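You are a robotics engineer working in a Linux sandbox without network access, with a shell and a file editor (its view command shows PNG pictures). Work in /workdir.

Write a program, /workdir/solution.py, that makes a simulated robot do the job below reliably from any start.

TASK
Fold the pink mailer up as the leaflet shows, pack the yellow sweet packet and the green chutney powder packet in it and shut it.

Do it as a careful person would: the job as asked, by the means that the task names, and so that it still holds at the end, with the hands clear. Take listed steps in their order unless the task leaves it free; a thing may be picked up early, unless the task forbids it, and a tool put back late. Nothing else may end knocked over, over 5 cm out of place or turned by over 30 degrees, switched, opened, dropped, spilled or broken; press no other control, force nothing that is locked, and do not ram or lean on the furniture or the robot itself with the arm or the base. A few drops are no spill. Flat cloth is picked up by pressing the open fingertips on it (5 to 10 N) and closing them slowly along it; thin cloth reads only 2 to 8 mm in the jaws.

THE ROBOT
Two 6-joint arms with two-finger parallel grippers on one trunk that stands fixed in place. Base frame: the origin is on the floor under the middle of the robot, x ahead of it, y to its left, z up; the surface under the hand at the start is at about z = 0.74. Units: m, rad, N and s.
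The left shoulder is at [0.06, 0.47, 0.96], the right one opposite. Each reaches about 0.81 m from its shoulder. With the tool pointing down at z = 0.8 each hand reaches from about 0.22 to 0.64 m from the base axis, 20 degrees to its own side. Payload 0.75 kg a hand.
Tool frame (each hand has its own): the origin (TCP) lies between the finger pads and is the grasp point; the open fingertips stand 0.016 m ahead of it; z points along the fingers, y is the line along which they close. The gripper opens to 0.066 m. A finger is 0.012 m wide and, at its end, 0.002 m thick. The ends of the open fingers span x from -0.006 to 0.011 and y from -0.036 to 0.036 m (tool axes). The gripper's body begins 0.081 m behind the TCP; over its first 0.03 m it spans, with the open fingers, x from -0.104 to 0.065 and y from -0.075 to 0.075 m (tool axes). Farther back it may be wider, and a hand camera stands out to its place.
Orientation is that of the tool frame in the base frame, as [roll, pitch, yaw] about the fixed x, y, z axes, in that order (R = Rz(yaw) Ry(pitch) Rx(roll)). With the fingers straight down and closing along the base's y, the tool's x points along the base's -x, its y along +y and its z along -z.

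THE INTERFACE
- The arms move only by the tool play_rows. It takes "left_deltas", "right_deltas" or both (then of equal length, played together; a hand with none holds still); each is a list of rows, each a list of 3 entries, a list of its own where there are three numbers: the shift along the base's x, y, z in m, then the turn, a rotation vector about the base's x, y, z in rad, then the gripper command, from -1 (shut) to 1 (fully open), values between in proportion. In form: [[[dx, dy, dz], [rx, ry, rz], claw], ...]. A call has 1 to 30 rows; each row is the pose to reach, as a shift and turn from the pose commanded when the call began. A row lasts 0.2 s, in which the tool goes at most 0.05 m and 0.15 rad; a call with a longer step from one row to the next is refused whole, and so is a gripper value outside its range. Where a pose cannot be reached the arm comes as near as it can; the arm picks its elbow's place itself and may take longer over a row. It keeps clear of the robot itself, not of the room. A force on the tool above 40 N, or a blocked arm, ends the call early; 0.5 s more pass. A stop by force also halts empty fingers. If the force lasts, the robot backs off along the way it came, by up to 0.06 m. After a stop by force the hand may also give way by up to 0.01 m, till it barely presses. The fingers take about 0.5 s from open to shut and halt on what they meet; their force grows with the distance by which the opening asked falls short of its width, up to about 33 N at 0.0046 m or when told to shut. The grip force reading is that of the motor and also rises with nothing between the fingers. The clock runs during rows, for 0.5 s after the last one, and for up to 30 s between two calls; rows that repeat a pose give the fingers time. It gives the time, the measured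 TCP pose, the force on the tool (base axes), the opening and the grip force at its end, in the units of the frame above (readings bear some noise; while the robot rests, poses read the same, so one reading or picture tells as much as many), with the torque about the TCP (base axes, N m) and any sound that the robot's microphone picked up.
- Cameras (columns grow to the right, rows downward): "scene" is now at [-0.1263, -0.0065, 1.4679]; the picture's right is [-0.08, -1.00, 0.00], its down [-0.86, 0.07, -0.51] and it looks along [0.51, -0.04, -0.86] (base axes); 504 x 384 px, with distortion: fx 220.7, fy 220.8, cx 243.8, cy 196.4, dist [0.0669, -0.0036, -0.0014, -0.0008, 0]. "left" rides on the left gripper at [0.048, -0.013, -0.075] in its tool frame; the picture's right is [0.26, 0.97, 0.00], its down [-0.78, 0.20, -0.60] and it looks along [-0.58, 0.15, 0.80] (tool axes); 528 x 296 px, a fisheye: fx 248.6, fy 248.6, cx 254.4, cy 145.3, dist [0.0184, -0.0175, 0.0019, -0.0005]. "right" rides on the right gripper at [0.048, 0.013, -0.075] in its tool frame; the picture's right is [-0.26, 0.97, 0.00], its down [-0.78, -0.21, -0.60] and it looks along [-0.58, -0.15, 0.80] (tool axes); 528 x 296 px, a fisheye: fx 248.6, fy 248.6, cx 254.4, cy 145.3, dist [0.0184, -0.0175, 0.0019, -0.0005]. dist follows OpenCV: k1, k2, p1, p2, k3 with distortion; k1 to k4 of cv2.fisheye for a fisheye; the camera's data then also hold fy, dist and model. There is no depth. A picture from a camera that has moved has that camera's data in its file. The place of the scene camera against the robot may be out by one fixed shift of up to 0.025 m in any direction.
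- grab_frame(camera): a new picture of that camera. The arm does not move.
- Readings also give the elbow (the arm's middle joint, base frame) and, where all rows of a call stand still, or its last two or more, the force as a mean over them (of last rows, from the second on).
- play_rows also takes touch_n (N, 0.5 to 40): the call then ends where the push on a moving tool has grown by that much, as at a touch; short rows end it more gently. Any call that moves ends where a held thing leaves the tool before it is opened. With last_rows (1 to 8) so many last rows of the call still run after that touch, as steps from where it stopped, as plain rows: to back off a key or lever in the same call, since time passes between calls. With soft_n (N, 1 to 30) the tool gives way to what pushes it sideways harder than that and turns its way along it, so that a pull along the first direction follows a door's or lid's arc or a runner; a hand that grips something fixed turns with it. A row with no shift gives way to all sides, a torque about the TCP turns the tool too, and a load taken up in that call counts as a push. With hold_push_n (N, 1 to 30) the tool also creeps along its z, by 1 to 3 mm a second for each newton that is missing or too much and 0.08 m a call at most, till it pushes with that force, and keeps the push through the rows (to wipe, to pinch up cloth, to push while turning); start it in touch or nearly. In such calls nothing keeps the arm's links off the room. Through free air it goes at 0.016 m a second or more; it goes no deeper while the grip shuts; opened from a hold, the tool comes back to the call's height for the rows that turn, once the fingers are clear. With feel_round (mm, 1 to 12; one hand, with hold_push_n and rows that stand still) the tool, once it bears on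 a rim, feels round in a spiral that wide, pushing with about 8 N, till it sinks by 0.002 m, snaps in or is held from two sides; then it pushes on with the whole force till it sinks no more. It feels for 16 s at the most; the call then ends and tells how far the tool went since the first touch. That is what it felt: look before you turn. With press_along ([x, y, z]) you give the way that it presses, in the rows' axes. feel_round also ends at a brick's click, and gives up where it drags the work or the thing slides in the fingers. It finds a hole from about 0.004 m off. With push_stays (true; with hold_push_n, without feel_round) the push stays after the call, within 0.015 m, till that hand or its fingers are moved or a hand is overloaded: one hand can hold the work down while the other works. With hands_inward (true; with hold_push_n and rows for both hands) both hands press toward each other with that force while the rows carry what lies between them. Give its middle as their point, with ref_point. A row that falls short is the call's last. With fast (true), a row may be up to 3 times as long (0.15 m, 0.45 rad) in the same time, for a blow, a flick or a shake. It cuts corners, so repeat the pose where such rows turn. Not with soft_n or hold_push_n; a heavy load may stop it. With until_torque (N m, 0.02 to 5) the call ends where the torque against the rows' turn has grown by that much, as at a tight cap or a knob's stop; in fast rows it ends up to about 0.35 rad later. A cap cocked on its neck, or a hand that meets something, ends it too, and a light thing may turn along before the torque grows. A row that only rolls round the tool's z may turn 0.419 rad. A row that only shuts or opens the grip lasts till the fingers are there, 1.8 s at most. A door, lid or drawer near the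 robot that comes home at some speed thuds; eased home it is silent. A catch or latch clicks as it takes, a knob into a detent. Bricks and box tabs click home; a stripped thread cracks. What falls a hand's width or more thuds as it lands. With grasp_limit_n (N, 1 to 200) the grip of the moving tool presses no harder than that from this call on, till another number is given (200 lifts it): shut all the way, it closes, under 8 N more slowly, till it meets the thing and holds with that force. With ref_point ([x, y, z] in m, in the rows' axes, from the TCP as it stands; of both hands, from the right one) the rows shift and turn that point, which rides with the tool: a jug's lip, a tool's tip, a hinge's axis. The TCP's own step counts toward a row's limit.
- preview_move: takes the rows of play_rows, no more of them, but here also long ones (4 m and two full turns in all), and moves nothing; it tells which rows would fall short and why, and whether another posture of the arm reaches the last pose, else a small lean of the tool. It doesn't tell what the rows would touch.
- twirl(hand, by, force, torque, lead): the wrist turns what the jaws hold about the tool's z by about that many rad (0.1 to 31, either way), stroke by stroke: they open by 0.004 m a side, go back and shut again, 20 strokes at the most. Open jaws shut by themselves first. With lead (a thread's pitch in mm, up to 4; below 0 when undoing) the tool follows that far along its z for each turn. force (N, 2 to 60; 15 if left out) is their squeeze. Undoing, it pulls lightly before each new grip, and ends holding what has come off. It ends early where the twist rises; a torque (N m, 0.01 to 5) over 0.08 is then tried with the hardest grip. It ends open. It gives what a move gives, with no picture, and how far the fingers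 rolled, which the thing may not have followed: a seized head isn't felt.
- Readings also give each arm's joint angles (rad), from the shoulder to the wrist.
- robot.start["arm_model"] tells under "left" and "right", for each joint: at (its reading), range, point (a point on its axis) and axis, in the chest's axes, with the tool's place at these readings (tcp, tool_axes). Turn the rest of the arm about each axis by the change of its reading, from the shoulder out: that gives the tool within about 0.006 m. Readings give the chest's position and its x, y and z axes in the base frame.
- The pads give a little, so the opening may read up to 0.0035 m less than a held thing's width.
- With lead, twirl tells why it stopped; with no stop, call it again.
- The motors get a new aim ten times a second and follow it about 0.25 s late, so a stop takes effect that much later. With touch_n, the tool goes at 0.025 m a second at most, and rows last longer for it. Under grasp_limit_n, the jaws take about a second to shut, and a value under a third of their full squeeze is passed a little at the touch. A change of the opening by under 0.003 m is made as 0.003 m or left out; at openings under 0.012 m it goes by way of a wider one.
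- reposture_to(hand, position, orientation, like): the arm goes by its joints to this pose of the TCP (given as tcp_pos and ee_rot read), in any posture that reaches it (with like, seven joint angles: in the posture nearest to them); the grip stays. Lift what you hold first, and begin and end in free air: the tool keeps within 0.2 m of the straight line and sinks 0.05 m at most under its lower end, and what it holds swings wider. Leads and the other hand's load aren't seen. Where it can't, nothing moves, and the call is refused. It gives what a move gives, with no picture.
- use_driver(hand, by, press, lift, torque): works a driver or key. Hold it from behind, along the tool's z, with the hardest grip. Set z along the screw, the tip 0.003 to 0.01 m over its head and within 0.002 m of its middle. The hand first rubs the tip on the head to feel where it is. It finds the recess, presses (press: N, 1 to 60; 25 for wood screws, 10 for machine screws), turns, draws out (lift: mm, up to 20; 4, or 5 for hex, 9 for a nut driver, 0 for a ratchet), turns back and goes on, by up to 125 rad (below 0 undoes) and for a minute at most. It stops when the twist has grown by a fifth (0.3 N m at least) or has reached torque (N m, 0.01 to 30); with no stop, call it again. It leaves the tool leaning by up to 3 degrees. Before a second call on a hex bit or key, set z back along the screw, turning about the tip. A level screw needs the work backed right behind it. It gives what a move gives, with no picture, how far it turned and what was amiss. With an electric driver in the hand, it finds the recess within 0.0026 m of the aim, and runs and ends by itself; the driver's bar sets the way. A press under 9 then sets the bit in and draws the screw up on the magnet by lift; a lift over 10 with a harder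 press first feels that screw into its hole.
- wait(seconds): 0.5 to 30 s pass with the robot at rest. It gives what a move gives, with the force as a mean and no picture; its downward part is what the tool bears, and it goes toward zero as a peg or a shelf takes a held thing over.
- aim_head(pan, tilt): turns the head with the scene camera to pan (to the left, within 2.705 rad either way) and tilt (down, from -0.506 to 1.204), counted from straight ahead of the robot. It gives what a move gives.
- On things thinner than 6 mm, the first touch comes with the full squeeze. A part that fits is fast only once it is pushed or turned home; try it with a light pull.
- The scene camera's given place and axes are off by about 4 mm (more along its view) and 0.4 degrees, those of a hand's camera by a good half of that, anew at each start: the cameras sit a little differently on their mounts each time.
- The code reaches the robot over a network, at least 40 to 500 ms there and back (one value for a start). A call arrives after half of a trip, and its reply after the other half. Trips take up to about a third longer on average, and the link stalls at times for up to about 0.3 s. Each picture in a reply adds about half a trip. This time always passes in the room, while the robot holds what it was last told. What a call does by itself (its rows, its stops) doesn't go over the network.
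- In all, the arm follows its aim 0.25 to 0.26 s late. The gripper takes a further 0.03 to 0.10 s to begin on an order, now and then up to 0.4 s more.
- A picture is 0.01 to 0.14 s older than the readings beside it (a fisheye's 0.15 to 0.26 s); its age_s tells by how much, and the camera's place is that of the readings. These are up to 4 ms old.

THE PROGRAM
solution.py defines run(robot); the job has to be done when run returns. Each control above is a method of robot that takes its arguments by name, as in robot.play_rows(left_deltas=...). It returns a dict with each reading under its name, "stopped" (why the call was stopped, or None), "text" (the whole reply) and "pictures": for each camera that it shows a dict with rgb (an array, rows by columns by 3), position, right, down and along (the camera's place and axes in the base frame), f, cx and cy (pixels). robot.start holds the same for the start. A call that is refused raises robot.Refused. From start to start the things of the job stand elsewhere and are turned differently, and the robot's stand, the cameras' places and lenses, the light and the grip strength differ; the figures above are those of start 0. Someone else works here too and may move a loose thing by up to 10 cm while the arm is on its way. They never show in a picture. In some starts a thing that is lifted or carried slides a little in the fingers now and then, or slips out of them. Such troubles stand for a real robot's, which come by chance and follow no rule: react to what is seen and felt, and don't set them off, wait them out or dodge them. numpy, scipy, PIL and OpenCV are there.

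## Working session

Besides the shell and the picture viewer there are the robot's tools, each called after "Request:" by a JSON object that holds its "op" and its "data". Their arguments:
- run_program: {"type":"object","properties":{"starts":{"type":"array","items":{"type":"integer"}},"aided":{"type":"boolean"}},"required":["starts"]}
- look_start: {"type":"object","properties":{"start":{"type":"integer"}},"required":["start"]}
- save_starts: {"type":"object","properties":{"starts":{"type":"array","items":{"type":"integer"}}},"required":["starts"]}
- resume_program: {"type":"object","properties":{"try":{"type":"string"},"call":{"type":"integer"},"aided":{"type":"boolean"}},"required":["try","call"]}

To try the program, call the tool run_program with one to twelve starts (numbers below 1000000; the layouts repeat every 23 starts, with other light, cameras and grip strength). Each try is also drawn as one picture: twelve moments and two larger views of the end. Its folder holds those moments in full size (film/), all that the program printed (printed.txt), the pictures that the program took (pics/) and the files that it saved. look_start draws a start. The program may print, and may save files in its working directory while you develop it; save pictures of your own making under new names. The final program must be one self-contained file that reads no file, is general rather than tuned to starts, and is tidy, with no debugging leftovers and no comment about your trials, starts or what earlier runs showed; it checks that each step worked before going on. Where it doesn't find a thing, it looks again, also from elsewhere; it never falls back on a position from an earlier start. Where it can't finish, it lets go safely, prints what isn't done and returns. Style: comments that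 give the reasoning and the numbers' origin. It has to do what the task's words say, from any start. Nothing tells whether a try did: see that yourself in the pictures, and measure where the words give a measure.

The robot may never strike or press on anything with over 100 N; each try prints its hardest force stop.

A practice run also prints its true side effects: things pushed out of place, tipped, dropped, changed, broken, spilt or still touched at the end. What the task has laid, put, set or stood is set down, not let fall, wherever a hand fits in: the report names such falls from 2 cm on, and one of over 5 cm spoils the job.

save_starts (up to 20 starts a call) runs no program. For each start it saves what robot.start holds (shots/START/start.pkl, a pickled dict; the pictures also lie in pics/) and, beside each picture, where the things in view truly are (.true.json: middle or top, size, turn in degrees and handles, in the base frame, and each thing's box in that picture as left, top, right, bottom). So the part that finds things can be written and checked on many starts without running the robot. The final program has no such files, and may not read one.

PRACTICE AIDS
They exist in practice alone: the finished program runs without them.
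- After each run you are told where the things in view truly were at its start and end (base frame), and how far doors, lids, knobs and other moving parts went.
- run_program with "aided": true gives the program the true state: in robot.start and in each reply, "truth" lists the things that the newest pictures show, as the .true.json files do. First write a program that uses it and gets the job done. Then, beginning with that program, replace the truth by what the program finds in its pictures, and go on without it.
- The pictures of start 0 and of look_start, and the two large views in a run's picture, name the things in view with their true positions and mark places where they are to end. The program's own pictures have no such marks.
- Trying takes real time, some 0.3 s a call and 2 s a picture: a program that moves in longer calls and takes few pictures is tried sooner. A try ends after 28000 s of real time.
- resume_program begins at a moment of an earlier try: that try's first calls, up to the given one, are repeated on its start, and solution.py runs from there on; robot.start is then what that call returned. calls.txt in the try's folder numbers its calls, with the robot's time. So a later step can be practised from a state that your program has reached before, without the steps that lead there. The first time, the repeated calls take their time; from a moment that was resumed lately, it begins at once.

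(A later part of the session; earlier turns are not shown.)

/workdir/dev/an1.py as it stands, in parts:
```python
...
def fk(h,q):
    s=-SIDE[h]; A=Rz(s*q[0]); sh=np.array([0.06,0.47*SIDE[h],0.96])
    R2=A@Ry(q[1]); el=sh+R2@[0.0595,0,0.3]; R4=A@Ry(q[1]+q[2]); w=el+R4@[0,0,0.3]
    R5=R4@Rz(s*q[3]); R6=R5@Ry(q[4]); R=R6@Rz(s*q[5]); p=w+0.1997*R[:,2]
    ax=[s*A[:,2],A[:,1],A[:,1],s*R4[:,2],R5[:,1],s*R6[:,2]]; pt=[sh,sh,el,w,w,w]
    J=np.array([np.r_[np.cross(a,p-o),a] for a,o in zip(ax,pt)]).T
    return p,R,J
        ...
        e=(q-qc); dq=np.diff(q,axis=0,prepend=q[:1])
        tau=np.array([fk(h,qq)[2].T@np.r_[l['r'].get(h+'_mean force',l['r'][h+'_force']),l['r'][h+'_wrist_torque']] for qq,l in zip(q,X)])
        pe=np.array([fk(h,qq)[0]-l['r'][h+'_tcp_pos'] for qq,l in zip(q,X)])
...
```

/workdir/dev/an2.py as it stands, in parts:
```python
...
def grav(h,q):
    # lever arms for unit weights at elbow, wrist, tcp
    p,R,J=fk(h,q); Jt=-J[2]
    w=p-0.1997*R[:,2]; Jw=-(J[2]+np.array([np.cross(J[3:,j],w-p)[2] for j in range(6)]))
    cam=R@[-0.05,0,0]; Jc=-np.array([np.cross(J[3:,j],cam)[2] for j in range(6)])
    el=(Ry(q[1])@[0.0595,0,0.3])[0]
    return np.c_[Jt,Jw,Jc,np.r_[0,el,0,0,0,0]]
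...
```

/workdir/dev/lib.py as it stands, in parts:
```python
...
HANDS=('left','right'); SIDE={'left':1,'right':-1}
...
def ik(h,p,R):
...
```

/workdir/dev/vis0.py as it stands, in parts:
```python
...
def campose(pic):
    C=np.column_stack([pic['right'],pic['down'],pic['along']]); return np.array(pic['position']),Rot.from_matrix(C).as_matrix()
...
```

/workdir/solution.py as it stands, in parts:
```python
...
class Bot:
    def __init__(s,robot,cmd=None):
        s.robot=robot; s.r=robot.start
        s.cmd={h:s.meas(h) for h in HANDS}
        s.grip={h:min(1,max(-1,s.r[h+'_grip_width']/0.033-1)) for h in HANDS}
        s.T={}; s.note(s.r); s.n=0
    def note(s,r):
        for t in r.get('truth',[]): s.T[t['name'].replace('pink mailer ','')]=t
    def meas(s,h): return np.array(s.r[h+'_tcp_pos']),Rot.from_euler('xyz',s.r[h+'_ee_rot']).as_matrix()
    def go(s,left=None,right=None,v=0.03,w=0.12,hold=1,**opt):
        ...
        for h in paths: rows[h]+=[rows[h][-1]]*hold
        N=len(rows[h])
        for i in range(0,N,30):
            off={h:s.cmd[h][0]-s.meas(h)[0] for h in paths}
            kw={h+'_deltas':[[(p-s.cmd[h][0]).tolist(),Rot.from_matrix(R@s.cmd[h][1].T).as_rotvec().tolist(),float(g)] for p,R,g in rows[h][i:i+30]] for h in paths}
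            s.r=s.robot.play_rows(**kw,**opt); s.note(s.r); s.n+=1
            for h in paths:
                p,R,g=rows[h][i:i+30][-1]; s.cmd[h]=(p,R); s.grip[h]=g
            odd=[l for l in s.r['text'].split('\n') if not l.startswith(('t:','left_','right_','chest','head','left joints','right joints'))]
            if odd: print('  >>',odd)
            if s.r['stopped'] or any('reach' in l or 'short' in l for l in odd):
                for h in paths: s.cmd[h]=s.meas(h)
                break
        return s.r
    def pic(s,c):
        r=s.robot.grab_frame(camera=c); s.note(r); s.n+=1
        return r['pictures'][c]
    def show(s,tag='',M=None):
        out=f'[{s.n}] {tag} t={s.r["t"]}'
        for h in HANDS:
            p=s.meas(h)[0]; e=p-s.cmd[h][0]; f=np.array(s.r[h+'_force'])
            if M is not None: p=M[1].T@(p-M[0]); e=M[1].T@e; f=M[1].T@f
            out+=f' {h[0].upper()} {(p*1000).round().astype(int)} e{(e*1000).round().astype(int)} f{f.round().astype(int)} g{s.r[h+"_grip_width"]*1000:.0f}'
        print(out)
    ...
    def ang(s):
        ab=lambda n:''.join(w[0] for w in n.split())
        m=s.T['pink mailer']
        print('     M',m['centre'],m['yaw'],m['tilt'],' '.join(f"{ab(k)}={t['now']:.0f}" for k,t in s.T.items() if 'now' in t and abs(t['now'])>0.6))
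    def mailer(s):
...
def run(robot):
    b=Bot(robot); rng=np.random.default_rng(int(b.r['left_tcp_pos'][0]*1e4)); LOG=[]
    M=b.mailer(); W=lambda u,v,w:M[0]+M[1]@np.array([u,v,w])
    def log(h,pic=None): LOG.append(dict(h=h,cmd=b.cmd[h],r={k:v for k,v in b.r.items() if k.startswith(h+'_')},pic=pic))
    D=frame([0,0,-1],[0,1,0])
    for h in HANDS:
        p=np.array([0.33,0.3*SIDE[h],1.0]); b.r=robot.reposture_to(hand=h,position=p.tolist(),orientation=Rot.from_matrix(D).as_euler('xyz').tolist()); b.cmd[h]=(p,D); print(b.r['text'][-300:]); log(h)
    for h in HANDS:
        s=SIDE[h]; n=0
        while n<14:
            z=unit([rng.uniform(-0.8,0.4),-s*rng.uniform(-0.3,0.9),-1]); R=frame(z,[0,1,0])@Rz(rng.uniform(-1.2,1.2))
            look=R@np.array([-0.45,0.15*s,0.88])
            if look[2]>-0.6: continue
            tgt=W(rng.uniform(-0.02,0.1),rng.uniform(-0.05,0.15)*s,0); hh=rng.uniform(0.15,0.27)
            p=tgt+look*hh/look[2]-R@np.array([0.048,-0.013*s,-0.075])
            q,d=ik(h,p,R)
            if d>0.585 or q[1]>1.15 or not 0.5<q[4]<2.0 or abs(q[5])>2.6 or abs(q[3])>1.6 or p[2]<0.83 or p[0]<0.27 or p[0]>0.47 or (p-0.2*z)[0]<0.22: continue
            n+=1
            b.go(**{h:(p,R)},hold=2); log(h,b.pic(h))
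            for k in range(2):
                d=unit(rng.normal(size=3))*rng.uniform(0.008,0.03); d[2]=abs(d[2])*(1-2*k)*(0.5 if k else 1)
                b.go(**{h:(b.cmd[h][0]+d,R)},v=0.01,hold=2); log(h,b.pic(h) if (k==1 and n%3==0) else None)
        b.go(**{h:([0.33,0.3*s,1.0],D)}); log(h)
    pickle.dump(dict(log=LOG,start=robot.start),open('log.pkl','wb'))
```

View /workdir/v/a.png

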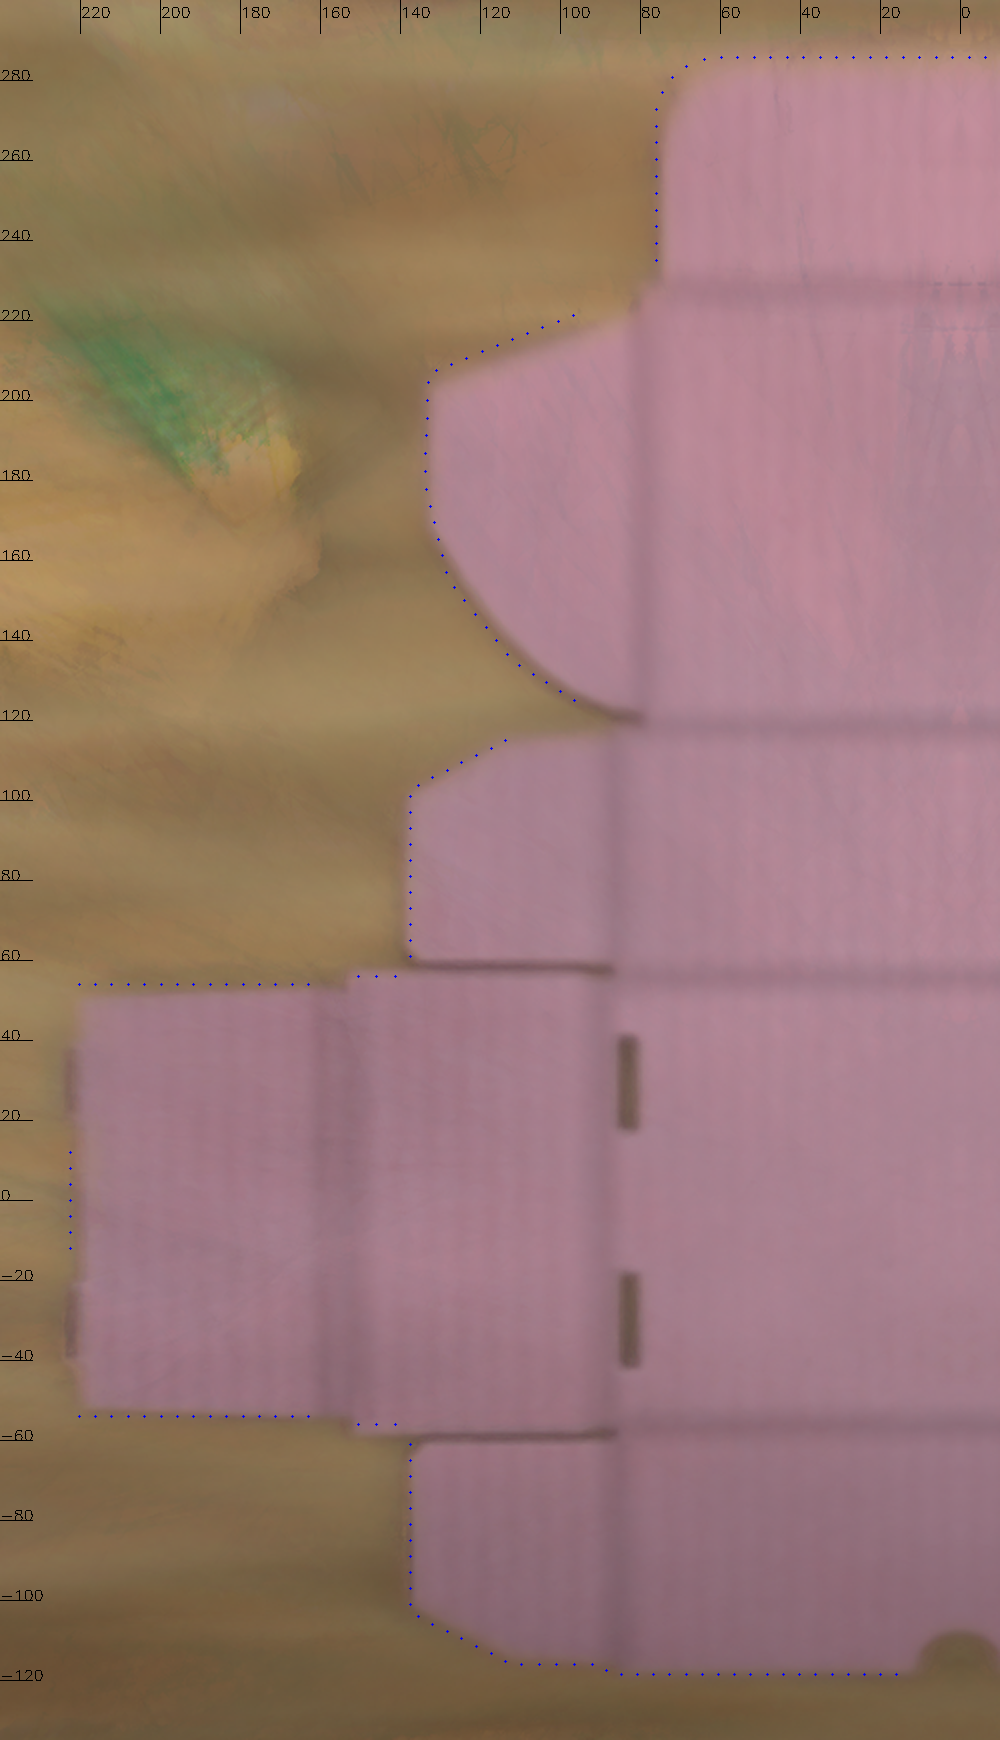

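```bash
cd /workdir/dev; python3 - <<'E'
import re
s=open('vis0.py').read()
new="HALF=np.array([[-118.5,14],[-118.5,87],[-117.5,112],[-102.5,137.5],[-61,137.5],[np.nan]*2,[-58,140],[-58,152],[np.nan]*2,[-53.8,162],[-52.3,220.3],[np.nan]*2,[-17,220.3],[17,220.3],[np.nan]*2,[52.3,220.3],[53.8,162],[np.nan]*2,[58,152],[58,140],[np.nan]*2,[61,137.5],[102,137.5],[116.5,112],[np.nan]*2,[127,98],[137,112],[150,123.5],[167,131],[185,133.5],[203,132.5],[220,86],[np.nan]*2,[233,75],[267,74.5],[279,69],[285,57],[285.5,0]])/1000\n"
s=re.sub(r"HALF=.*\n",new,s,1); open('vis0.py','w').write(s)
E
python3 -W ignore an3.py | cut -c1-300
cat > an4.py <<'E'
from vis0 import *
from an1 import fk
from an2 import grav
O=pickle.load(open('fits.pkl','rb'))
for st in (3,16):
  for h in HANDS:
    print(st,h)
    for o in [o for o in O if o['st']==st and o['h']==h]:
        r=o['l']['r']; p=np.array(r[h+'_tcp_pos']); R=Rot.from_euler('xyz',r[h+'_ee_rot']).as_matrix()
        c0,C0=campose(o['l']['pic']); dR=o['C']@C0.T
        pt=o['c']+dR@(p-c0); q=np.array(r[h+'_joint angles'])[[0,1,3,4,5,6]]
        dq=ik(h,pt,dR@R)[0]-ik(h,p,R)[0]; mv=q-np.array(o['prev']['r'][h+'_joint angles'])[[0,1,3,4,5,6]]
        if st==3: print(o['n'],'dp',((pt-p)*1000).round(0).astype(int),'rot',np.degrees(Rot.from_matrix(dR).as_rotvec()).round(1),'dq',(dq*1000).round().astype(int),'q',q.round(1),''.join('+' if m>0 else '-' for m in mv))
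E
python3 an4.py
```

```text
[((190), (0.2)), ((76), (0.1)), ((124), (0.3)), ((125), (0.3)), ((151), (0.3)), ((158), (0.3)), ((137), (0.3)), ((134), (0.3)), ((236), (0.3)), ((96), (0.3)), ((213), (0.3)), ((212), (0.3)), ((135), (0.3)), ((140), (0.2)), ((176), (0.2)), ((198), (0.2)), ((120), (0.4)), ((155), (0.3)), ((165), (0.4)
3 left<stdin>:4: DeprecationWarning: 'count' is passed as positional argument
Traceback (most recent call last):
  File "/workdir/dev/an4.py", line 12, in <module>
    dq=ik(h,pt,dR@R)[0]-ik(h,p,R)[0]; mv=q-np.array(o['prev']['r'][h+'_joint angles'])[[0,1,3,4,5,6]]
                                                    ~~~~~~~~~~~~~~^^^^^^^^^^^^^^^^^^^
KeyError: 'left_joint angles'
```

```bash
cd /workdir/dev; sed -i "s/np.array(o\['prev'\]\['r'\]\[h+'_joint angles'\])/np.array(o['prev']['r'].get(h+'_joint angles',np.zeros(7)))/" an4.py; python3 an4.py
```

```text
3 left
190 dp [  0  -7 -11] rot [ 2.1 -4.3 -3.5] dq [ 42  10  -1 -84 -39 -22] q [ 0.7  0.9  0.8  0.2  1.9 -0.1] +++++-
76 dp [ -8  -4 -16] rot [ 3.  -3.9 -4.4] dq [ 42   5   6 -83 -36 -28] q [0.5 0.8 1.2 0.7 1.5 1.2] --++-+
124 dp [ -2 -11  -2] rot [ 1.8 -4.2 -5.2] dq [ 41  17 -13 -83 -21 -15] q [ 0.9  0.4  1.6 -0.1  0.9  1.9] +-+--+
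125 dp [ -2 -12  -2] rot [ 1.9 -4.3 -5.3] dq [ 43  17 -14 -85 -19 -12] q [ 0.9  0.4  1.6 -0.1  0.9  2. ] --++--
151 dp [ -8  -5 -15] rot [ 2.9 -5.  -3.6] dq [ 45  -2  17 -90 -51 -23] q [0.6 0.8 1.1 0.7 1.4 1. ] -+-++-
158 dp [ 0 -8 -7] rot [ 1.  -5.2 -5.3] dq [ 38  16  -6 -88 -38 -26] q [1.  0.5 1.5 0.2 1.1 0.4] +-+---
137 dp [-5 -7 -9] rot [ 1.8 -5.1 -5.1] dq [ 44  14  -4 -90 -38 -15] q [0.9 0.5 1.6 0.4 0.9 1.5] --++-+
134 dp [-5 -7 -9] rot [ 1.7 -5.2 -4.9] dq [ 42  13  -1 -88 -39 -20] q [0.9 0.5 1.5 0.4 0.9 1.6] ++--++
236 dp [ 0 -7 -4] rot [ 2.8 -4.4 -5.6] dq [ 57  11 -11 -99 -32   9] q [ 0.7  0.2  2.   0.3  1.  -0.4] --+-+-
96 dp [ -7  -3 -14] rot [ 2.  -4.9 -4.4] dq [ 39   4  13 -76 -47 -34] q [0.7 0.7 1.3 0.7 1.1 1.6] ++-+++
213 dp [ -1 -10  -3] rot [ 2.3 -5.  -5.4] dq [  58   20  -19 -114  -26   20] q [0.9 0.1 2.1 0.3 0.7 0.4] +-+---
212 dp [ -2 -10  -3] rot [ 2.4 -5.  -5.4] dq [  58   18  -18 -117  -26   24] q [0.9 0.1 2.1 0.3 0.7 0.4] -+++--
135 dp [ -4  -4 -12] rot [ 2.7 -4.2 -4.7] dq [ 47  15 -18 -90 -26   0] q [0.7 0.5 1.6 0.6 1.2 0.8] -+-+++
140 dp [-10  -6 -11] rot [ 3.9 -4.4 -5.1] dq [  51    7   -4 -101  -52    4] q [ 0.6  0.5  1.9  1.1  0.7 -0.1] --++--
176 dp [  2 -10  -6] rot [ 1.2 -4.3 -5.1] dq [ 43  27 -29 -85 -17 -17] q [1.  0.6 1.3 0.  1.4 0.4] ++--++
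198 dp [ 3 -9 -5] rot [ 1.3 -4.2 -5.2] dq [ 42  24 -26 -84 -19 -18] q [1.  0.6 1.3 0.  1.4 0.4] -+--+-
120 dp [ -8  -3 -14] rot [ 2.5 -4.5 -4.5] dq [ 39   2  18 -72 -50 -36] q [0.6 0.7 1.4 0.7 1.1 1.4] -+++-+
155 dp [ -3 -15  -2] rot [ 1.5 -4.7 -5.5] dq [  46   25  -33 -101  -12    5] q [1.  0.5 1.7 0.  0.7 0.1] +-+---
3 right
165 dp [-7  3 -7] rot [-0.8 -2.7  0.4] dq [ 26 -37  78 -38 -72  -6] q [ 0.7  0.8  0.8  0.4  1.6 -0.2] +++++-
159 dp [-4 11 -2] rot [-0.7 -2.5  1. ] dq [ 38  13 -15 -55 -23  40] q [0.9 0.4 1.6 0.2 0.9 1.4] +-+--+
106 dp [-4  6 -4] rot [-0.2 -2.6  1.1] dq [ 25   1   8 -37 -38   7] q [0.9 0.7 1.2 0.4 1.  1.8] ++-+++
124 dp [-4  5 -4] rot [ 0.2 -2.7  1. ] dq [ 22  -7  23 -30 -49  -4] q [0.9 0.8 1.1 0.4 1.1 1.8] -+--++
161 dp [-5  8 -2] rot [-0.9 -2.4  1.4] dq [ 42   1   0 -47 -33  38] q [0.8 0.3 1.9 0.4 0.8 0.3] --++--
153 dp [-3 10 -1] rot [-0.3 -2.3  1.3] dq [ 29  11 -14 -50 -22  29] q [0.9 0.5 1.6 0.2 0.7 1.8] ++---+
198 dp [-5  5 -4] rot [-1.6 -2.4  1.2] dq [ 40  -9  13 -44 -41  25] q [ 0.6  0.2  1.9  0.6  1.  -0.4] --+++-
182 dp [-6  7 -2] rot [-1.8 -2.4  1.1] dq [ 44  -8   6 -53 -35  39] q [ 0.6  0.2  1.8  0.6  1.  -0.3] -+--+-
152 dp [-7  6 -5] rot [-1.2 -2.5  1. ] dq [ 35  -3   8 -36 -43  15] q [0.8 0.5 1.6 0.8 1.  0.3] ++-+-+
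152 dp [-4  8 -7] rot [-1.1 -2.3  0.6] dq [ 30  -1   9 -32 -36  16] q [0.7 0.7 1.1 0.4 1.8 0.7] -+--++
153 dp [-4 12 -2] rot [ 0.1 -2.2  1.4] dq [ 33  17 -20 -38 -15  27] q [ 1.1  0.6  1.4 -0.1  1.1  1.1] +-+--+
160 dp [-4 12 -2] rot [-0.  -2.3  1.3] dq [ 32  19 -22 -40 -14  28] q [ 1.   0.6  1.4 -0.1  1.1  1.1] ---+--
189 dp [-6  4 -7] rot [-1.9 -2.1  0.8] dq [ 28 -17  32 -36 -46   5] q [ 0.4  0.6  1.4  0.6  1.6 -0.6] ---++-
154 dp [-4  7 -4] rot [ 0.2 -2.4  1.2] dq [ 27   0   9 -35 -35  15] q [1.1 0.7 1.2 0.1 1.3 0.1] ++---+
181 dp [-4  8 -5] rot [-1.7 -2.2  0.9] dq [ 35   0   3 -34 -27  28] q [0.6 0.6 1.3 0.3 1.7 0.1] --+++-
191 dp [-5  7 -6] rot [-1.4 -2.5  0.7] dq [ 34  -5  12 -34 -37  25] q [0.7 0.6 1.2 0.4 1.7 0.2] +-++-+
230 dp [-7  5 -4] rot [-2.4 -1.7  1.3] dq [ 39 -16  15 -35 -41  24] q [ 0.3  0.3  2.   0.8  1.2 -0.4] --++--
125 dp [-5  9 -8] rot [-1.6 -2.4  0.6] dq [ 32   1   5 -37 -36  19] q [0.6 0.9 0.9 0.5 1.8 1.1] ++--++
16 left
16 right
```

```bash
cd /workdir/dev; cat > an5.py <<'E'
from vis0 import *
from an1 import fk
from an2 import grav
O=pickle.load(open('fits.pkl','rb'))
def model(h,o,x,opt):
    q=o['q']; dq=x[:6].copy()
    if 'flex' in opt: dq+=np.r_[0,x[12],x[13],x[14],x[14],0]*o['G'][:,0]
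    if 'back' in opt: dq+=x[15:21]*np.sign(o['mv'])
    p,R,_=fk(h,q+dq)
    if 'base' in opt:
        sh=np.array([0.06,0.47*SIDE[h],0.96]); B=Rot.from_rotvec(np.r_[x[24:26],0]).as_matrix(); p=sh+B@(p-sh)+x[21:24]; R=B@R
    if 'harm' in opt: pass
    c=p+R@(o['mc']+x[6:9]); C=R@Rot.from_rotvec(x[9:12]).as_matrix()@o['mC']
    return c,C,p
for st in (3,16):
  for h in HANDS:
    S=[o for o in O if o['st']==st and o['h']==h]
    for o in S:
        r=o['l']['r']; p=np.array(r[h+'_tcp_pos']); R=Rot.from_euler('xyz',r[h+'_ee_rot']).as_matrix()
        c0,C0=campose(o['l']['pic']); o['mc']=R.T@(c0-p); o['mC']=R.T@C0; o['q']=np.array(r[h+'_joint angles'])[[0,1,3,4,5,6]]; o['G']=grav(h,o['q'])
        o['mv']=o['q']-np.array(o['prev']['r'].get(h+'_joint angles',np.zeros(7)))[[0,1,3,4,5,6]]
        o['W']=np.linalg.cholesky(np.linalg.inv(o['cov']*1.5**2+np.diag([0.0005**2]*3+[0.002**2]*3))).T
    for opt in ('','flex','flex back','flex base'):
        def raw(x):
            E=[]
            for o in S:
                c,C,p=model(h,o,x,opt); Rm=o['M'][1]
                E.append(np.r_[Rm.T@(c-o['c']),Rm.T@Rot.from_matrix(C@o['C'].T).as_rotvec()])
            return np.array(E)
        sig=np.r_[[0.1]*6,[0.003]*3,[0.005]*3,[0.1]*3,[0.01]*6,[0.02]*3,[0.05]*2]
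        r=least_squares(lambda x:np.r_[np.concatenate([o['W']@e for o,e in zip(S,raw(x))]),x/sig],np.zeros(26),loss='soft_l1')
        E=raw(r.x); tip=np.array([e[:3]+np.cross(e[3:],o['M'][1].T@o['C']@[0,0,0.09]) for e,o in zip(E,S)])
        print(st,h,opt.ljust(10),'cost %.0f'%r.cost,'tip mm',(tip.std(0)*1000).round(1),'deg',np.degrees(E[:,3:].std(0)).round(2),*[(r.x[a:b]*1000).round().astype(int) for a,b in ((0,6),(6,12),(12,15),(15,21),(21,26))])
E
python3 an5.py
```

```text
3 left            cost 61 tip mm [1.1 1.6 1.1] deg [0.35 0.25 0.17] [ 39   6   0 -79 -35 -22] [-1  0  3 -5 -3  0] [0 0 0] [0 0 0 0 0 0] [0 0 0 0 0]
3 left flex       cost 60 tip mm [1.1 1.6 1.1] deg [0.35 0.25 0.18] [ 39   7  -4 -80 -35 -22] [-1  0  3 -5 -2  0] [-3 13 -2] [0 0 0 0 0 0] [0 0 0 0 0]
3 left flex back  cost 58 tip mm [1.1 1.6 1.2] deg [0.34 0.27 0.18] [ 39  10   0 -80 -35 -22] [-1  0  2 -5 -3  0] [-6 -6  0] [ 0  0 -1  1 -2  1] [0 0 0 0 0]
3 left flex base  cost 23 tip mm [0.6 0.9 0.7] deg [0.26 0.19 0.18] [ 21   3  -4 -79 -31 -38] [-1  1  0 -4  1  0] [8 4 0] [0 0 0 0 0 0] [-8 -9  0  8 -4]
3 right            cost 44 tip mm [0.7 2.  1. ] deg [0.3  0.25 0.2 ] [ 25  -2   6 -36 -30  14] [ 2  3  3  2 -3  0] [0 0 0] [0 0 0 0 0 0] [0 0 0 0 0]
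3 right flex       cost 36 tip mm [0.8 1.9 0.7] deg [0.34 0.24 0.17] [ 25 -19  18 -35 -29  15] [ 1  3  3  2 -2  0] [ 31 -40  35] [0 0 0 0 0 0] [0 0 0 0 0]
3 right flex back  cost 33 tip mm [0.8 1.9 0.6] deg [0.34 0.25 0.16] [ 25 -19  17 -35 -29  14] [ 1  4  3  2 -3  0] [ 33 -38  30] [0 0 0 0 0 2] [0 0 0 0 0]
3 right flex base  cost 24 tip mm [0.6 1.6 0.6] deg [0.27 0.12 0.14] [ 11  -7  -2 -36 -21   4] [0 2 0 1 1 0] [ 10 -20   1] [0 0 0 0 0 0] [ -8   4  -1 -10   1]
16 left            cost 49 tip mm [1.1 0.9 1.3] deg [0.24 0.23 0.14] [  1   9 -13 -16  27  34] [-7 -1  6 -9  2  0] [0 0 0] [0 0 0 0 0 0] [0 0 0 0 0]
16 left flex       cost 37 tip mm [0.9 0.8 0.8] deg [0.24 0.22 0.13] [  2  26 -36 -20  27  35] [-6 -1  5 -7  0  0] [-22  65 -58] [0 0 0 0 0 0] [0 0 0 0 0]
16 left flex back  cost 36 tip mm [0.9 0.8 0.9] deg [0.24 0.23 0.13] [  3  24 -38 -21  26  36] [-6 -1  5 -7  0  0] [-18  69 -61] [ 0 -1 -1  0  0  0] [0 0 0 0 0]
16 left flex base  cost 19 tip mm [0.5 0.7 0.6] deg [0.23 0.13 0.13] [  2  -2  -3 -16  27  32] [-4  1  4 -4 -2  0] [  6   5 -25] [0 0 0 0 0 0] [ 4 -5  0  6  0]
16 right            cost 63 tip mm [1.3 1.3 1.7] deg [0.31 0.31 0.28] [-17  11 -14  16  48 -82] [-3  4  0 10  2 -1] [0 0 0] [0 0 0 0 0 0] [0 0 0 0 0]
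16 right flex       cost 50 tip mm [1.  1.4 1.4] deg [0.31 0.29 0.19] [-17  26 -33  13  45 -82] [-2  4 -2 11  2 -1] [-18  57 -81] [0 0 0 0 0 0] [0 0 0 0 0]
16 right flex back  cost 49 tip mm [1.  1.4 1.4] deg [0.31 0.29 0.2 ] [-17  26 -34  13  45 -82] [-2  4 -2 11  2 -1] [-18  59 -83] [-1  0  0  0 -1 -1] [0 0 0 0 0]
16 right flex base  cost 28 tip mm [1.  1.1 1.1] deg [0.3  0.32 0.18] [-12   2  -1  18  45 -81] [-2  1  0  4  1  0] [  5  10 -17] [0 0 0 0 0 0] [ 7  3  1 -5 -4]
```

```bash
cd /workdir
cat > dev/lib2.py <<'E'
import numpy as np, cv2, pickle
from scipy.spatial.transform import Rotation as Rot
np.set_printoptions(precision=4,suppress=True,linewidth=200)
HANDS=('left','right'); SIDE={'left':1,'right':-1}
U,V,UP=np.eye(3)
def unit(v):
    v=np.array(v,float); return v/np.linalg.norm(v)
def frame(z, y):
    z=unit(z); y=np.array(y,float); y=unit(y-z*(y@z))
    return np.column_stack([np.cross(y,z),y,z])
def rot(axis,deg): return Rot.from_rotvec(unit(axis)*np.radians(deg)).as_matrix()
def expm(v): return Rot.from_rotvec(v).as_matrix()
def logm(R): return Rot.from_matrix(R).as_rotvec()
def Rz(a): c,s=np.cos(a),np.sin(a); return np.array([[c,-s,0],[s,c,0],[0,0,1]])
def Ry(a): c,s=np.cos(a),np.sin(a); return np.array([[c,0,s],[0,1,0],[-s,0,c]])
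def wrap(a): return (a+np.pi)%(2*np.pi)-np.pi
def shoulder(h): return np.array([0.06,0.47*SIDE[h],0.96])
def ik(h,p,R,near=None):
    s=-SIDE[h]; w=np.array(p)-0.1997*R[:,2]-shoulder(h)
    a=np.arctan2(w[1],w[0]); r=np.hypot(w[0],w[1]); d=np.linalg.norm(w)
    L1,L2,off=0.3058,0.3,np.arctan2(0.0595,0.3)
    e=np.arccos(np.clip((d*d-L1*L1-L2*L2)/(2*L1*L2),-1,1))
    q2=np.arctan2(r,w[2])-np.arctan2(L2*np.sin(e),L1+L2*np.cos(e))-off; q4=e+off
    M=(Rz(a)@Ry(q2+q4)).T@R
    q6=np.arccos(np.clip(M[2,2],-1,1)); q5=np.arctan2(M[1,2],M[0,2]); q7=np.arctan2(M[2,1],-M[2,0])
    q=np.array([s*a,q2,q4,s*q5,q6,s*q7])
    if near is not None:
        o=q.copy(); o[3]=wrap(o[3]+np.pi); o[4]*=-1; o[5]=wrap(o[5]+np.pi)
        if abs(wrap(o[3]-near[3]))<abs(wrap(q[3]-near[3])): q=o
    return q
def fk(h,q):
    s=-SIDE[h]; A=Rz(s*q[0]); sh=shoulder(h)
    el=sh+A@Ry(q[1])@[0.0595,0,0.3]; R4=A@Ry(q[1]+q[2]); w=el+R4@[0,0,0.3]
    R5=R4@Rz(s*q[3]); R6=R5@Ry(q[4]); R=R6@Rz(s*q[5]); p=w+0.1997*R[:,2]
    ax=np.array([s*A[:,2],A[:,1],A[:,1],s*R4[:,2],R5[:,1],s*R6[:,2]])
    J=np.vstack([np.cross(ax,p-np.array([sh,sh,el,w,w,w])).T,ax.T])
    return p,R,J
DEAD=np.array([4.5,11,8,2.5,2,5])/1000
KP=np.array([43,130,100,78,37,10.4])
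class Arm:
    def __init__(s,h):
        s.h=h; s.off=np.zeros(6); s.shift=np.zeros(3); s.tilt=np.eye(3); s.dir=np.zeros(6); s.bias=np.zeros(6); s.push=np.zeros(3)
    def true(s,q):
        p,R,_=fk(s.h,q+s.off); sh=shoulder(s.h); return sh+s.tilt@(p-sh)+s.shift,s.tilt@R
    def joints(s,p,R,near=None):
        sh=shoulder(s.h); return ik(s.h,sh+s.tilt.T@(p-s.shift-sh),s.tilt.T@R,near)-s.off
    def order(s,q,push):
        J=fk(s.h,q)[2]
        return q+0.035*J[2]+DEAD*s.dir+s.bias+J[:3].T@push/KP
class Bot:
    def __init__(s,robot):
        s.robot=robot; s.arm={h:Arm(h) for h in HANDS}; s.T={}; s.n=0; s.take(robot.start); s.M=(np.zeros(3),np.eye(3))
        for h,a in s.arm.items():
            a.cmd=fk(h,a.q)[:2]; a.goal=a.q.copy(); a.grip=s.r[h+'_grip_width']
    def take(s,r):
        for t in r.get('truth',[]): s.T[t['name'].replace('pink mailer ','')]=t
        if 'left_tcp_pos' not in r: return
        s.r=r
        for h,a in s.arm.items():
            near=np.array(r[h+'_joint angles'])[[0,1,3,4,5,6]]
            p=np.array(r[h+'_tcp_pos']); q=near.copy()
            pq,_,J=fk(h,q); a.q=q+np.linalg.lstsq(np.vstack([J[:3]/0.0001,np.eye(6)/0.0005]),np.r_[(p-pq)/0.0001,np.zeros(6)],rcond=None)[0]
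    def local(s,p,R): return s.M[1].T@(p-s.M[0]),s.M[1].T@R
    def world(s,p,R): return s.M[0]+s.M[1]@p,s.M[1]@R
    def at(s,h): return s.local(*s.arm[h].true(s.arm[h].q))
    def aim(s,h): return s.local(*s.arm[h].true(s.arm[h].goal))
    def sync(s,h,p,R):
        a=s.arm[h]; s.take(s.robot.reposture_to(hand=h,position=list(map(float,p)),orientation=Rot.from_matrix(R).as_euler('xyz').tolist())); s.n+=1
        a.cmd=(np.array(p,float),R); a.goal=a.q.copy(); a.dir[:]=0
    def send(s,orders,**opt):
        """orders: hand -> list of (q_cmd, width)"""
        N=len(next(iter(orders.values())))
        for i in range(0,N,30):
            kw={}; last={}
            for h,L in orders.items():
                a=s.arm[h]; rows=[]
                for q,g in L[i:i+30]:
                    p,R,_=fk(h,q); rows.append([(p-a.cmd[0]).tolist(),logm(R@a.cmd[1].T).tolist(),float(np.clip(g/0.033-1,-1,1))])
                kw[h+'_deltas']=rows; last[h]=(p,R),g
            s.take(s.robot.play_rows(**kw,**opt)); s.n+=1
            for h in orders: s.arm[h].cmd,s.arm[h].grip=last[h]
            odd=[l for l in s.r['text'].split('\n') if not l.startswith(('t:','left_','right_','chest','head','left joints','right joints','stops so'))]
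            if odd: print('  >>',odd)
            if s.r['stopped'] or any('reach' in l or 'short' in l for l in odd):
                for h in orders:
                    a=s.arm[h]; a.cmd=fk(h,a.q)[:2]; a.goal=a.q.copy(); a.push=np.zeros(3)
                return False
        return True
    def go(s,left=None,right=None,v=0.025,w=0.1,hold=1,joint=False,**opt):
        """waypoints: dict(p,R,g,f) in the mailer frame"""
        paths={h:(p if isinstance(p,list) else [p]) for h,p in (('left',left),('right',right)) if p is not None}
        K=max(len(p) for p in paths.values()); orders={h:[] for h in paths}
        for k in range(K):
            seg={}; n=1
            for h,P in paths.items():
                a=s.arm[h]; t=P[min(k,len(P)-1)]; p0,R0=s.aim(h); g0=orders[h][-1][1] if orders[h] else a.grip
                p1,R1=np.array(t.get('p',p0),float),t.get('R',R0); f1=s.M[1]@t['f'] if 'f' in t else a.push
                q1=a.joints(*s.world(p1,R1),None if joint else a.goal); rv=logm(R1@R0.T)
                if q1[2]<0.3 or q1[1]>1.22 or q1[4]>2.19 or abs(q1[5])>3.05 or abs(q1[4])<0.15: print('  !reach',h,k,q1)
                seg[h]=(p0,R0,p1,rv,a.goal.copy(),q1,a.push,f1,g0,t.get('g',g0))
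                n=max(n,t.get('n',1),np.linalg.norm(p1-p0)/v,np.linalg.norm(rv)/w,abs(q1-a.goal).max()/(w if joint else 1.5*w),np.linalg.norm(f1-a.push)/4)
                if joint: n=max(n,abs(q1-a.goal)[:3].max()*0.5/v)
            n=int(np.ceil(n-1e-6))
            for h,(p0,R0,p1,rv,q0,q1,f0,f1,g0,g1) in seg.items():
                a=s.arm[h]
                for i in range(1,n+1):
                    f=i/n
                    q=q0+f*(q1-q0) if joint else a.joints(*s.world(p0+f*(p1-p0),expm(rv*f)@R0),a.goal)
                    a.dir=np.clip(a.dir+np.clip((q-a.goal)/0.001,-1,1),-1,1); a.goal=q; a.push=f0+f*(f1-f0)
                    orders[h].append((a.order(q,a.push),g1))
        for h in orders: orders[h]+=[orders[h][-1]]*hold
        return s.send(orders,**opt)
    def settle(s,*hands,tol=0.001,tries=4):
        for _ in range(tries):
            orders={}
            for h in hands:
                a=s.arm[h]; e=a.goal-a.q
                if np.linalg.norm(a.true(a.q)[0]-a.true(a.goal)[0])<tol: continue
                big=abs(e)>0.001; same=big&(e*a.dir>0)
                a.bias=np.clip(a.bias+np.where(same,e,0.5*e*big),-0.02,0.02); a.dir=np.where(big,np.sign(e),a.dir*0.5)
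                orders[h]=[(a.order(a.goal,a.push),a.grip)]*2
            if not orders: return
            s.send(orders)
    def pic(s,c):
        r=s.robot.grab_frame(camera=c); s.take(r); s.n+=1
        return r['pictures'][c]
    def show(s,tag='',hands=HANDS,tip=(0,0,0.016)):
        out=f'[{s.n}] {tag}'
        for h in hands:
            p,R=s.at(h); p=p+R@tip; g,G=s.aim(h); e=p-g-G@tip; f=s.M[1].T@np.array(s.r.get(h+'_mean force',s.r[h+'_force']))
            out+=f' {h[0].upper()} {(p*1000).round(1)} e{(e*1000).round(1)} f{f.round().astype(int)} g{s.r[h+"_grip_width"]*1000:.0f}'
        print(' '.join(out.split()))
    def ang(s):
        ab=lambda n:''.join(w[0] for w in n.split())
        m=s.T['pink mailer']
        print('     M',m['centre'],m['yaw'],m['tilt'],' '.join(f"{ab(k)}={t['now']:.0f}" for k,t in sorted(s.T.items()) if 'now' in t and abs(t['now'])>0.6))
    def mailer(s):
        m=s.T['pink mailer']
        s.M=np.array([m['centre'][0],m['centre'][1],0.74]),Rz(np.radians(m['yaw']+90))
def tipat(p,R,y=0,**k): return dict(p=np.array(p)/1000-R@np.array([0,y/1000,0.016]),R=R,**k)
def cal3(b):
    for h,off,sh,tl in (('left',[21,7,-3,-79,-31,-38],[-8,-9,0],[8,-4,0]),('right',[11,-2,-8,-36,-21,4],[-8,4,-1],[-10,1,0])):
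        a=b.arm[h]; a.off=np.array(off)/1000; a.shift=np.array(sh)/1000; a.tilt=expm(np.array(tl)/1000)
E
cat > dev/e3.py <<'E'
def run(robot):
    b=Bot(robot); cal3(b); b.mailer()
    D=frame([0,0,-1],[0,1,0])
    for h in HANDS: b.sync(h,[0.33,0.2*SIDE[h],0.95],D)
    RL=frame([0,-0.3,-0.9],[0,1,0]); RR=frame([0,0.42,-0.9],[0,1,0])
    b.go(left=tipat([0,-20,20],RL,g=0),right=tipat([0,-228,20],RR,-33)); b.show('above'); b.settle(*HANDS); b.show('settled')
    b.go(left=tipat([0,-20,2],RL),v=0.005); b.show('down')
    b.go(left=dict(f=[0,0,-8])); b.show('press')
    T=(0,-0.033,0.016)
    for w in (8,4,2,1,0,-1):
        b.go(right=tipat([0,-226,w],RR,-33),v=0.005); b.show('R',['right'],T)
    b.pic('right'); b.ang()
    b.go(right=tipat([0,-226,1],RR,-33),v=0.005); b.show('R',['right'],T)
    for v,w in ((-222,1),(-219,1),(-217,1),(-217,3),(-217,6),(-216,10),(-212,16),(-205,25),(-195,35)):
        b.go(right=tipat([0,v,w],RR,-33),v=0.003); b.show('R',['right'],T); b.ang()
    b.pic('right'); b.show('end')
E
./mk lib2 e3
```

```text
(no output)
```

Request:
{"op": "run_program", "data": {"starts": [3], "aided": true}}

```text
start 3: the program ran to its end; ended at 32 s after 27 calls; force stops 0; side effects: sweet box is still touched; sweet box right inner is still touched; picture: runs/007_start3/film.png
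truly, at the start (base frame, m): pink mailer middle [0.334, -0.015, 0.741], turned -90.0 degrees; yellow sweet packet middle [0.421, 0.314, 0.751], turned 158.0 degrees; pink mailer inside top [0.338, -0.015, 0.743], turned -90.0 degrees; green chutney powder packet middle [0.551, -0.204, 0.749], turned -39.0 degrees; pink mailer left wall top middle [0.334, 0.143, 0.741], turned to 0.0 degrees (shut 90.0, open 0.0); pink mailer left inner wall middle [0.334, 0.177, 0.741], turned to 0.0 degrees (shut 90.0, open 0.0); pink mailer left back ear middle [0.421, 0.098, 0.741], turned to 0.0 degrees (shut 90.0, open 0.0); pink mailer left outer wall middle [0.334, 0.108, 0.741], turned to -0.0 degrees (shut 90.0, open 0.0); pink mailer left lid wing middle [0.509, 0.088, 0.741], turned to 0.0 degrees (shut 90.0, open 0.0); pink mailer left front ear middle [0.248, 0.098, 0.741], turned to -0.0 degrees (shut 90.0, open 0.0); pink mailer back wall middle [0.423, -0.015, 0.741], turned to -0.0 degrees (shut 90.0, open 0.0); pink mailer lid middle [0.509, -0.015, 0.741], turned to -0.0 degrees (shut 90.0, open 0.0); pink mailer front wall middle [0.247, -0.015, 0.741], turned to 0.0 degrees (shut 90.0, open 0.0); pink mailer tuck flap middle [0.592, -0.015, 0.741], turned to -0.0 degrees (shut 90.0, open 0.0); pink mailer right back ear middle [0.421, -0.127, 0.741], turned to 0.0 degrees (shut 90.0, open 0.0); pink mailer right outer wall middle [0.334, -0.137, 0.741], turned to -0.0 degrees (shut 90.0, open 0.0)
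truly, at the end (base frame, m): pink mailer middle [0.335, -0.011, 0.741], turned -89.0 degrees; yellow sweet packet middle [0.421, 0.314, 0.751], turned 158.0 degrees; pink mailer inside top [0.339, -0.011, 0.743], turned -89.0 degrees; green chutney powder packet middle [0.551, -0.204, 0.749], turned -39.0 degrees; pink mailer right inner wall middle [0.337, -0.198, 0.759], turned to 16.5 degrees (shut 90.0, open 0.0); pink mailer right wall top middle [0.337, -0.168, 0.742], turned to 14.4 degrees (shut 90.0, open 0.0); pink mailer front wall middle [0.247, -0.012, 0.742], turned to 0.0 degrees (shut 90.0, open 0.0); pink mailer right outer wall middle [0.336, -0.133, 0.741], turned to -0.0 degrees (shut 90.0, open 0.0); pink mailer back wall middle [0.423, -0.01, 0.741], turned to -0.0 degrees (shut 90.0, open 0.0); pink mailer right back ear middle [0.423, -0.122, 0.742], turned to 0.0 degrees (shut 90.0, open 0.0); pink mailer right front ear middle [0.25, -0.124, 0.742], turned to 0.0 degrees (shut 90.0, open 0.0); pink mailer left outer wall middle [0.334, 0.112, 0.742], turned to 0.0 degrees (shut 90.0, open 0.0); pink mailer left front ear middle [0.247, 0.101, 0.742], turned to 0.0 degrees (shut 90.0, open 0.0); pink mailer left back ear middle [0.421, 0.103, 0.742], turned to 0.0 degrees (shut 90.0, open 0.0); pink mailer left wall top middle [0.333, 0.147, 0.742], turned to -0.0 degrees (shut 90.0, open 0.0); pink mailer lid middle [0.51, -0.009, 0.742], turned to 0.0 degrees (shut 90.0, open 0.0)
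truly, parts that move: pink mailer left wall top turns from 90 (shut) to 0 (open) degrees: 0 at the start, 0 to 0 on the way, -0 at the end; pink mailer left inner wall turns from 90 (shut) to 0 (open) degrees: 0 at the start, 0 to 0 on the way, 0 at the end; pink mailer left back ear turns from 90 (shut) to 0 (open) degrees: 0 at the start, 0 to 0 on the way, 0 at the end; pink mailer left outer wall turns from 90 (shut) to 0 (open) degrees: -0 at the start, -0 to -0 on the way, 0 at the end; pink mailer left lid wing turns from 90 (shut) to 0 (open) degrees: 0 at the start, 0 to 0 on the way, 0 at the end; pink mailer left front ear turns from 90 (shut) to 0 (open) degrees: -0 at the start, -0 to -0 on the way, 0 at the end; pink mailer back wall turns from 90 (shut) to 0 (open) degrees: -0 at the start, -0 to -0 on the way, -0 at the end; pink mailer lid turns from 90 (shut) to 0 (open) degrees: -0 at the start, -0 to -0 on the way, 0 at the end
[3] above L [ -1.2 -19.6 20.9] e[-1.2 0.4 0.9] f[-2 3 1] g0 R [ -1.1 -199.6 32. ] e[-1.1 -1.6 -2. ] f[2 0 2] g66
[7] settled L [ 2.1 -21.9 23.3] e[ 2. -1.9 3.3] f[ 4 -4 -2] g0 R [ 0.9 -198.4 33.9] e[ 0.9 -0.3 -0. ] f[-2 0 1] g66
[8] down L [ 1. -21.6 7.4] e[ 1. -1.6 5.3] f[-3 4 1] g0 R [ 0.9 -198.4 33.9] e[ 0.9 -0.3 -0. ] f[-2 0 1] g66
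[9] press L [ 0.6 -19.9 0. ] e[ 0.6 0.2 -2. ] f[ 1 1 13] g0 R [ 0.9 -198.4 33.9] e[ 0.9 -0.3 -0. ] f[-2 -2 1] g66
[10] R R [ -0.2 -225.5 7.8] e[-0.2 0.4 -0.2] f[-2 -1 2] g66
[11] R R [ -0.3 -225.7 3.7] e[-0.3 0.3 -0.3] f[-2 0 2] g66
[12] R R [ -0.3 -225.7 1.1] e[-0.3 0.3 -1. ] f[-2 -2 2] g66
[13] R R [ -0.3 -225.7 1.1] e[-0.3 0.3 0. ] f[-2 -1 3] g66
[14] R R [ -0.2 -225.6 0.4] e[-0.3 0.4 0.4] f[-2 -2 3] g66
[15] R R [ -0.2 -225.6 0.3] e[-0.2 0.4 1.3] f[-5 -7 9] g66
     M [0.334, -0.015, 0.741] -90.0 0 
[17] R R [ -0.2 -225.1 0.5] e[-0.2 0.9 -0.5] f[ 0 1 -1] g66
[18] R R [ 0.7 -222.5 0.3] e[ 0.7 -0.6 -0.7] f[-1 -1 2] g66
     M [0.334, -0.015, 0.741] -90.0 0 
[19] R R [ 1. -220.1 0.5] e[ 1. -1.2 -0.5] f[-2 -1 1] g66
     M [0.334, -0.015, 0.741] -90.0 0 
[20] R R [ 1.2 -220. 0.2] e[ 1.2 -3.1 -0.8] f[-2 -3 4] g66
     M [0.334, -0.015, 0.741] -90.0 0 
[21] R R [ 1. -220.2 0.3] e[ 1. -3.2 -2.7] f[-1 -1 -2] g66
     M [0.334, -0.015, 0.741] -90.0 0 
[22] R R [ 1.3 -219.5 5.1] e[ 1.3 -2.5 -0.9] f[ 0 -2 -2] g66
     M [0.334, -0.015, 0.741] -90.0 0 row=2
[23] R R [ 1.9 -219.3 8.5] e[ 1.9 -3.3 -1.6] f[ 1 -5 -2] g66
     M [0.335, -0.014, 0.741] -90.0 0 riw=2 row=2 rwt=2
[24] R R [ 2.6 -218.3 14.3] e[ 2.6 -6.3 -1.7] f[ 0 -7 -2] g66
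     M [0.335, -0.014, 0.741] -90.0 0 riw=4 row=2 rwt=4
[25] R R [ 2.8 -215.4 22.3] e[ 2.7 -10.5 -2.8] f[-2 -8 0] g66
     M [0.335, -0.014, 0.741] -90.0 0 riw=10 rwt=10
[26] R R [ 4.4 -207.1 33.1] e[ 4.4 -12.1 -2. ] f[ -2 -10 2] g66
     M [0.335, -0.011, 0.741] -89.0 0 riw=16 rwt=14
[27] end L [ 1.4 -17.6 0.1] e[ 1.3 2.5 -1.9] f[ 0 2 13] g0 R [ 5.1 -177.1 46.8] e[ 5.1 -12. -2.2] f[ -2 -10 2] g66
```

```bash
cd /workdir; cat >> dev/lib2.py <<'E'
STATES={}
def checkpoint(b):
    STATES[b.n]=pickle.dumps({k:v for k,v in b.__dict__.items() if k not in('robot','r','arm')}|{'arm':{h:a.__dict__ for h,a in b.arm.items()}})
    pickle.dump(STATES,open('states.pkl','wb'))
def restore(robot,run,n):
    b=Bot(robot); d=pickle.loads(pickle.load(open(f'/workdir/runs/{run}/states.pkl','rb'))[n])
    for h,a in d.pop('arm').items(): b.arm[h].__dict__.update(a)
    b.__dict__.update(d); b.take(robot.start); return b
E
python3 - <<'E'
s=open('/workdir/dev/lib2.py').read()
s=s.replace("        print(' '.join(out.split()))","        print(' '.join(out.split())); checkpoint(s)")
open('/workdir/dev/lib2.py','w').write(s)
E
cat > dev/e3.py <<'E'
def run(robot):
    import os
    print(os.getcwd(), os.path.exists('/workdir/runs/007_start3/printed.txt'))
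    b=Bot(robot); cal3(b); b.mailer()
    D=frame([0,0,-1],[0,1,0])
    for h in HANDS: b.sync(h,[0.33,0.2*SIDE[h],0.95],D)
    RL=frame([0,-0.3,-0.9],[0,1,0]); RR=frame([0,0.42,-0.9],[0,1,0])
    b.go(left=tipat([0,20,20],RL,g=0),right=tipat([0,-226,20],RR,-33)); b.show('above')
    T=(0,-0.033,0.016)
    b.go(left=[tipat([0,20,2],RL),dict(f=[0,0,-8])],right=tipat([0,-226,1],RR,-33),v=0.005); b.show('press',tip=T)
    b.pic('right')
    def P(v,w,R=RR,**k): b.go(right=tipat([0,v,w],R,-33),v=0.005,**k); b.show('R',['right'],T); b.ang()
    for v,w in ((-217,1),(-217,6),(-215,16),(-211,30),(-204,45)): P(v,w)
    b.pic('right')
    P(-225,45); P(-235,20); b.pic('right')
    R2=frame([0,0.75,-0.66],[0,1,0])
    P(-230,4,R2); b.pic('right');P(-205,5,R2); b.pic('right'); P(-190,20,R2); P(-170,45,R2); P(-150,60,R2); b.pic('right'); P(-120,70,R2); P(-90,75,R2); b.pic('scene'); P(-220,50,R2)
    for i in range(3): b.take(robot.wait(seconds=5)); b.n+=1; b.ang()
    b.pic('right')
E
./mk lib2 e3
```

```text
(no output)
```

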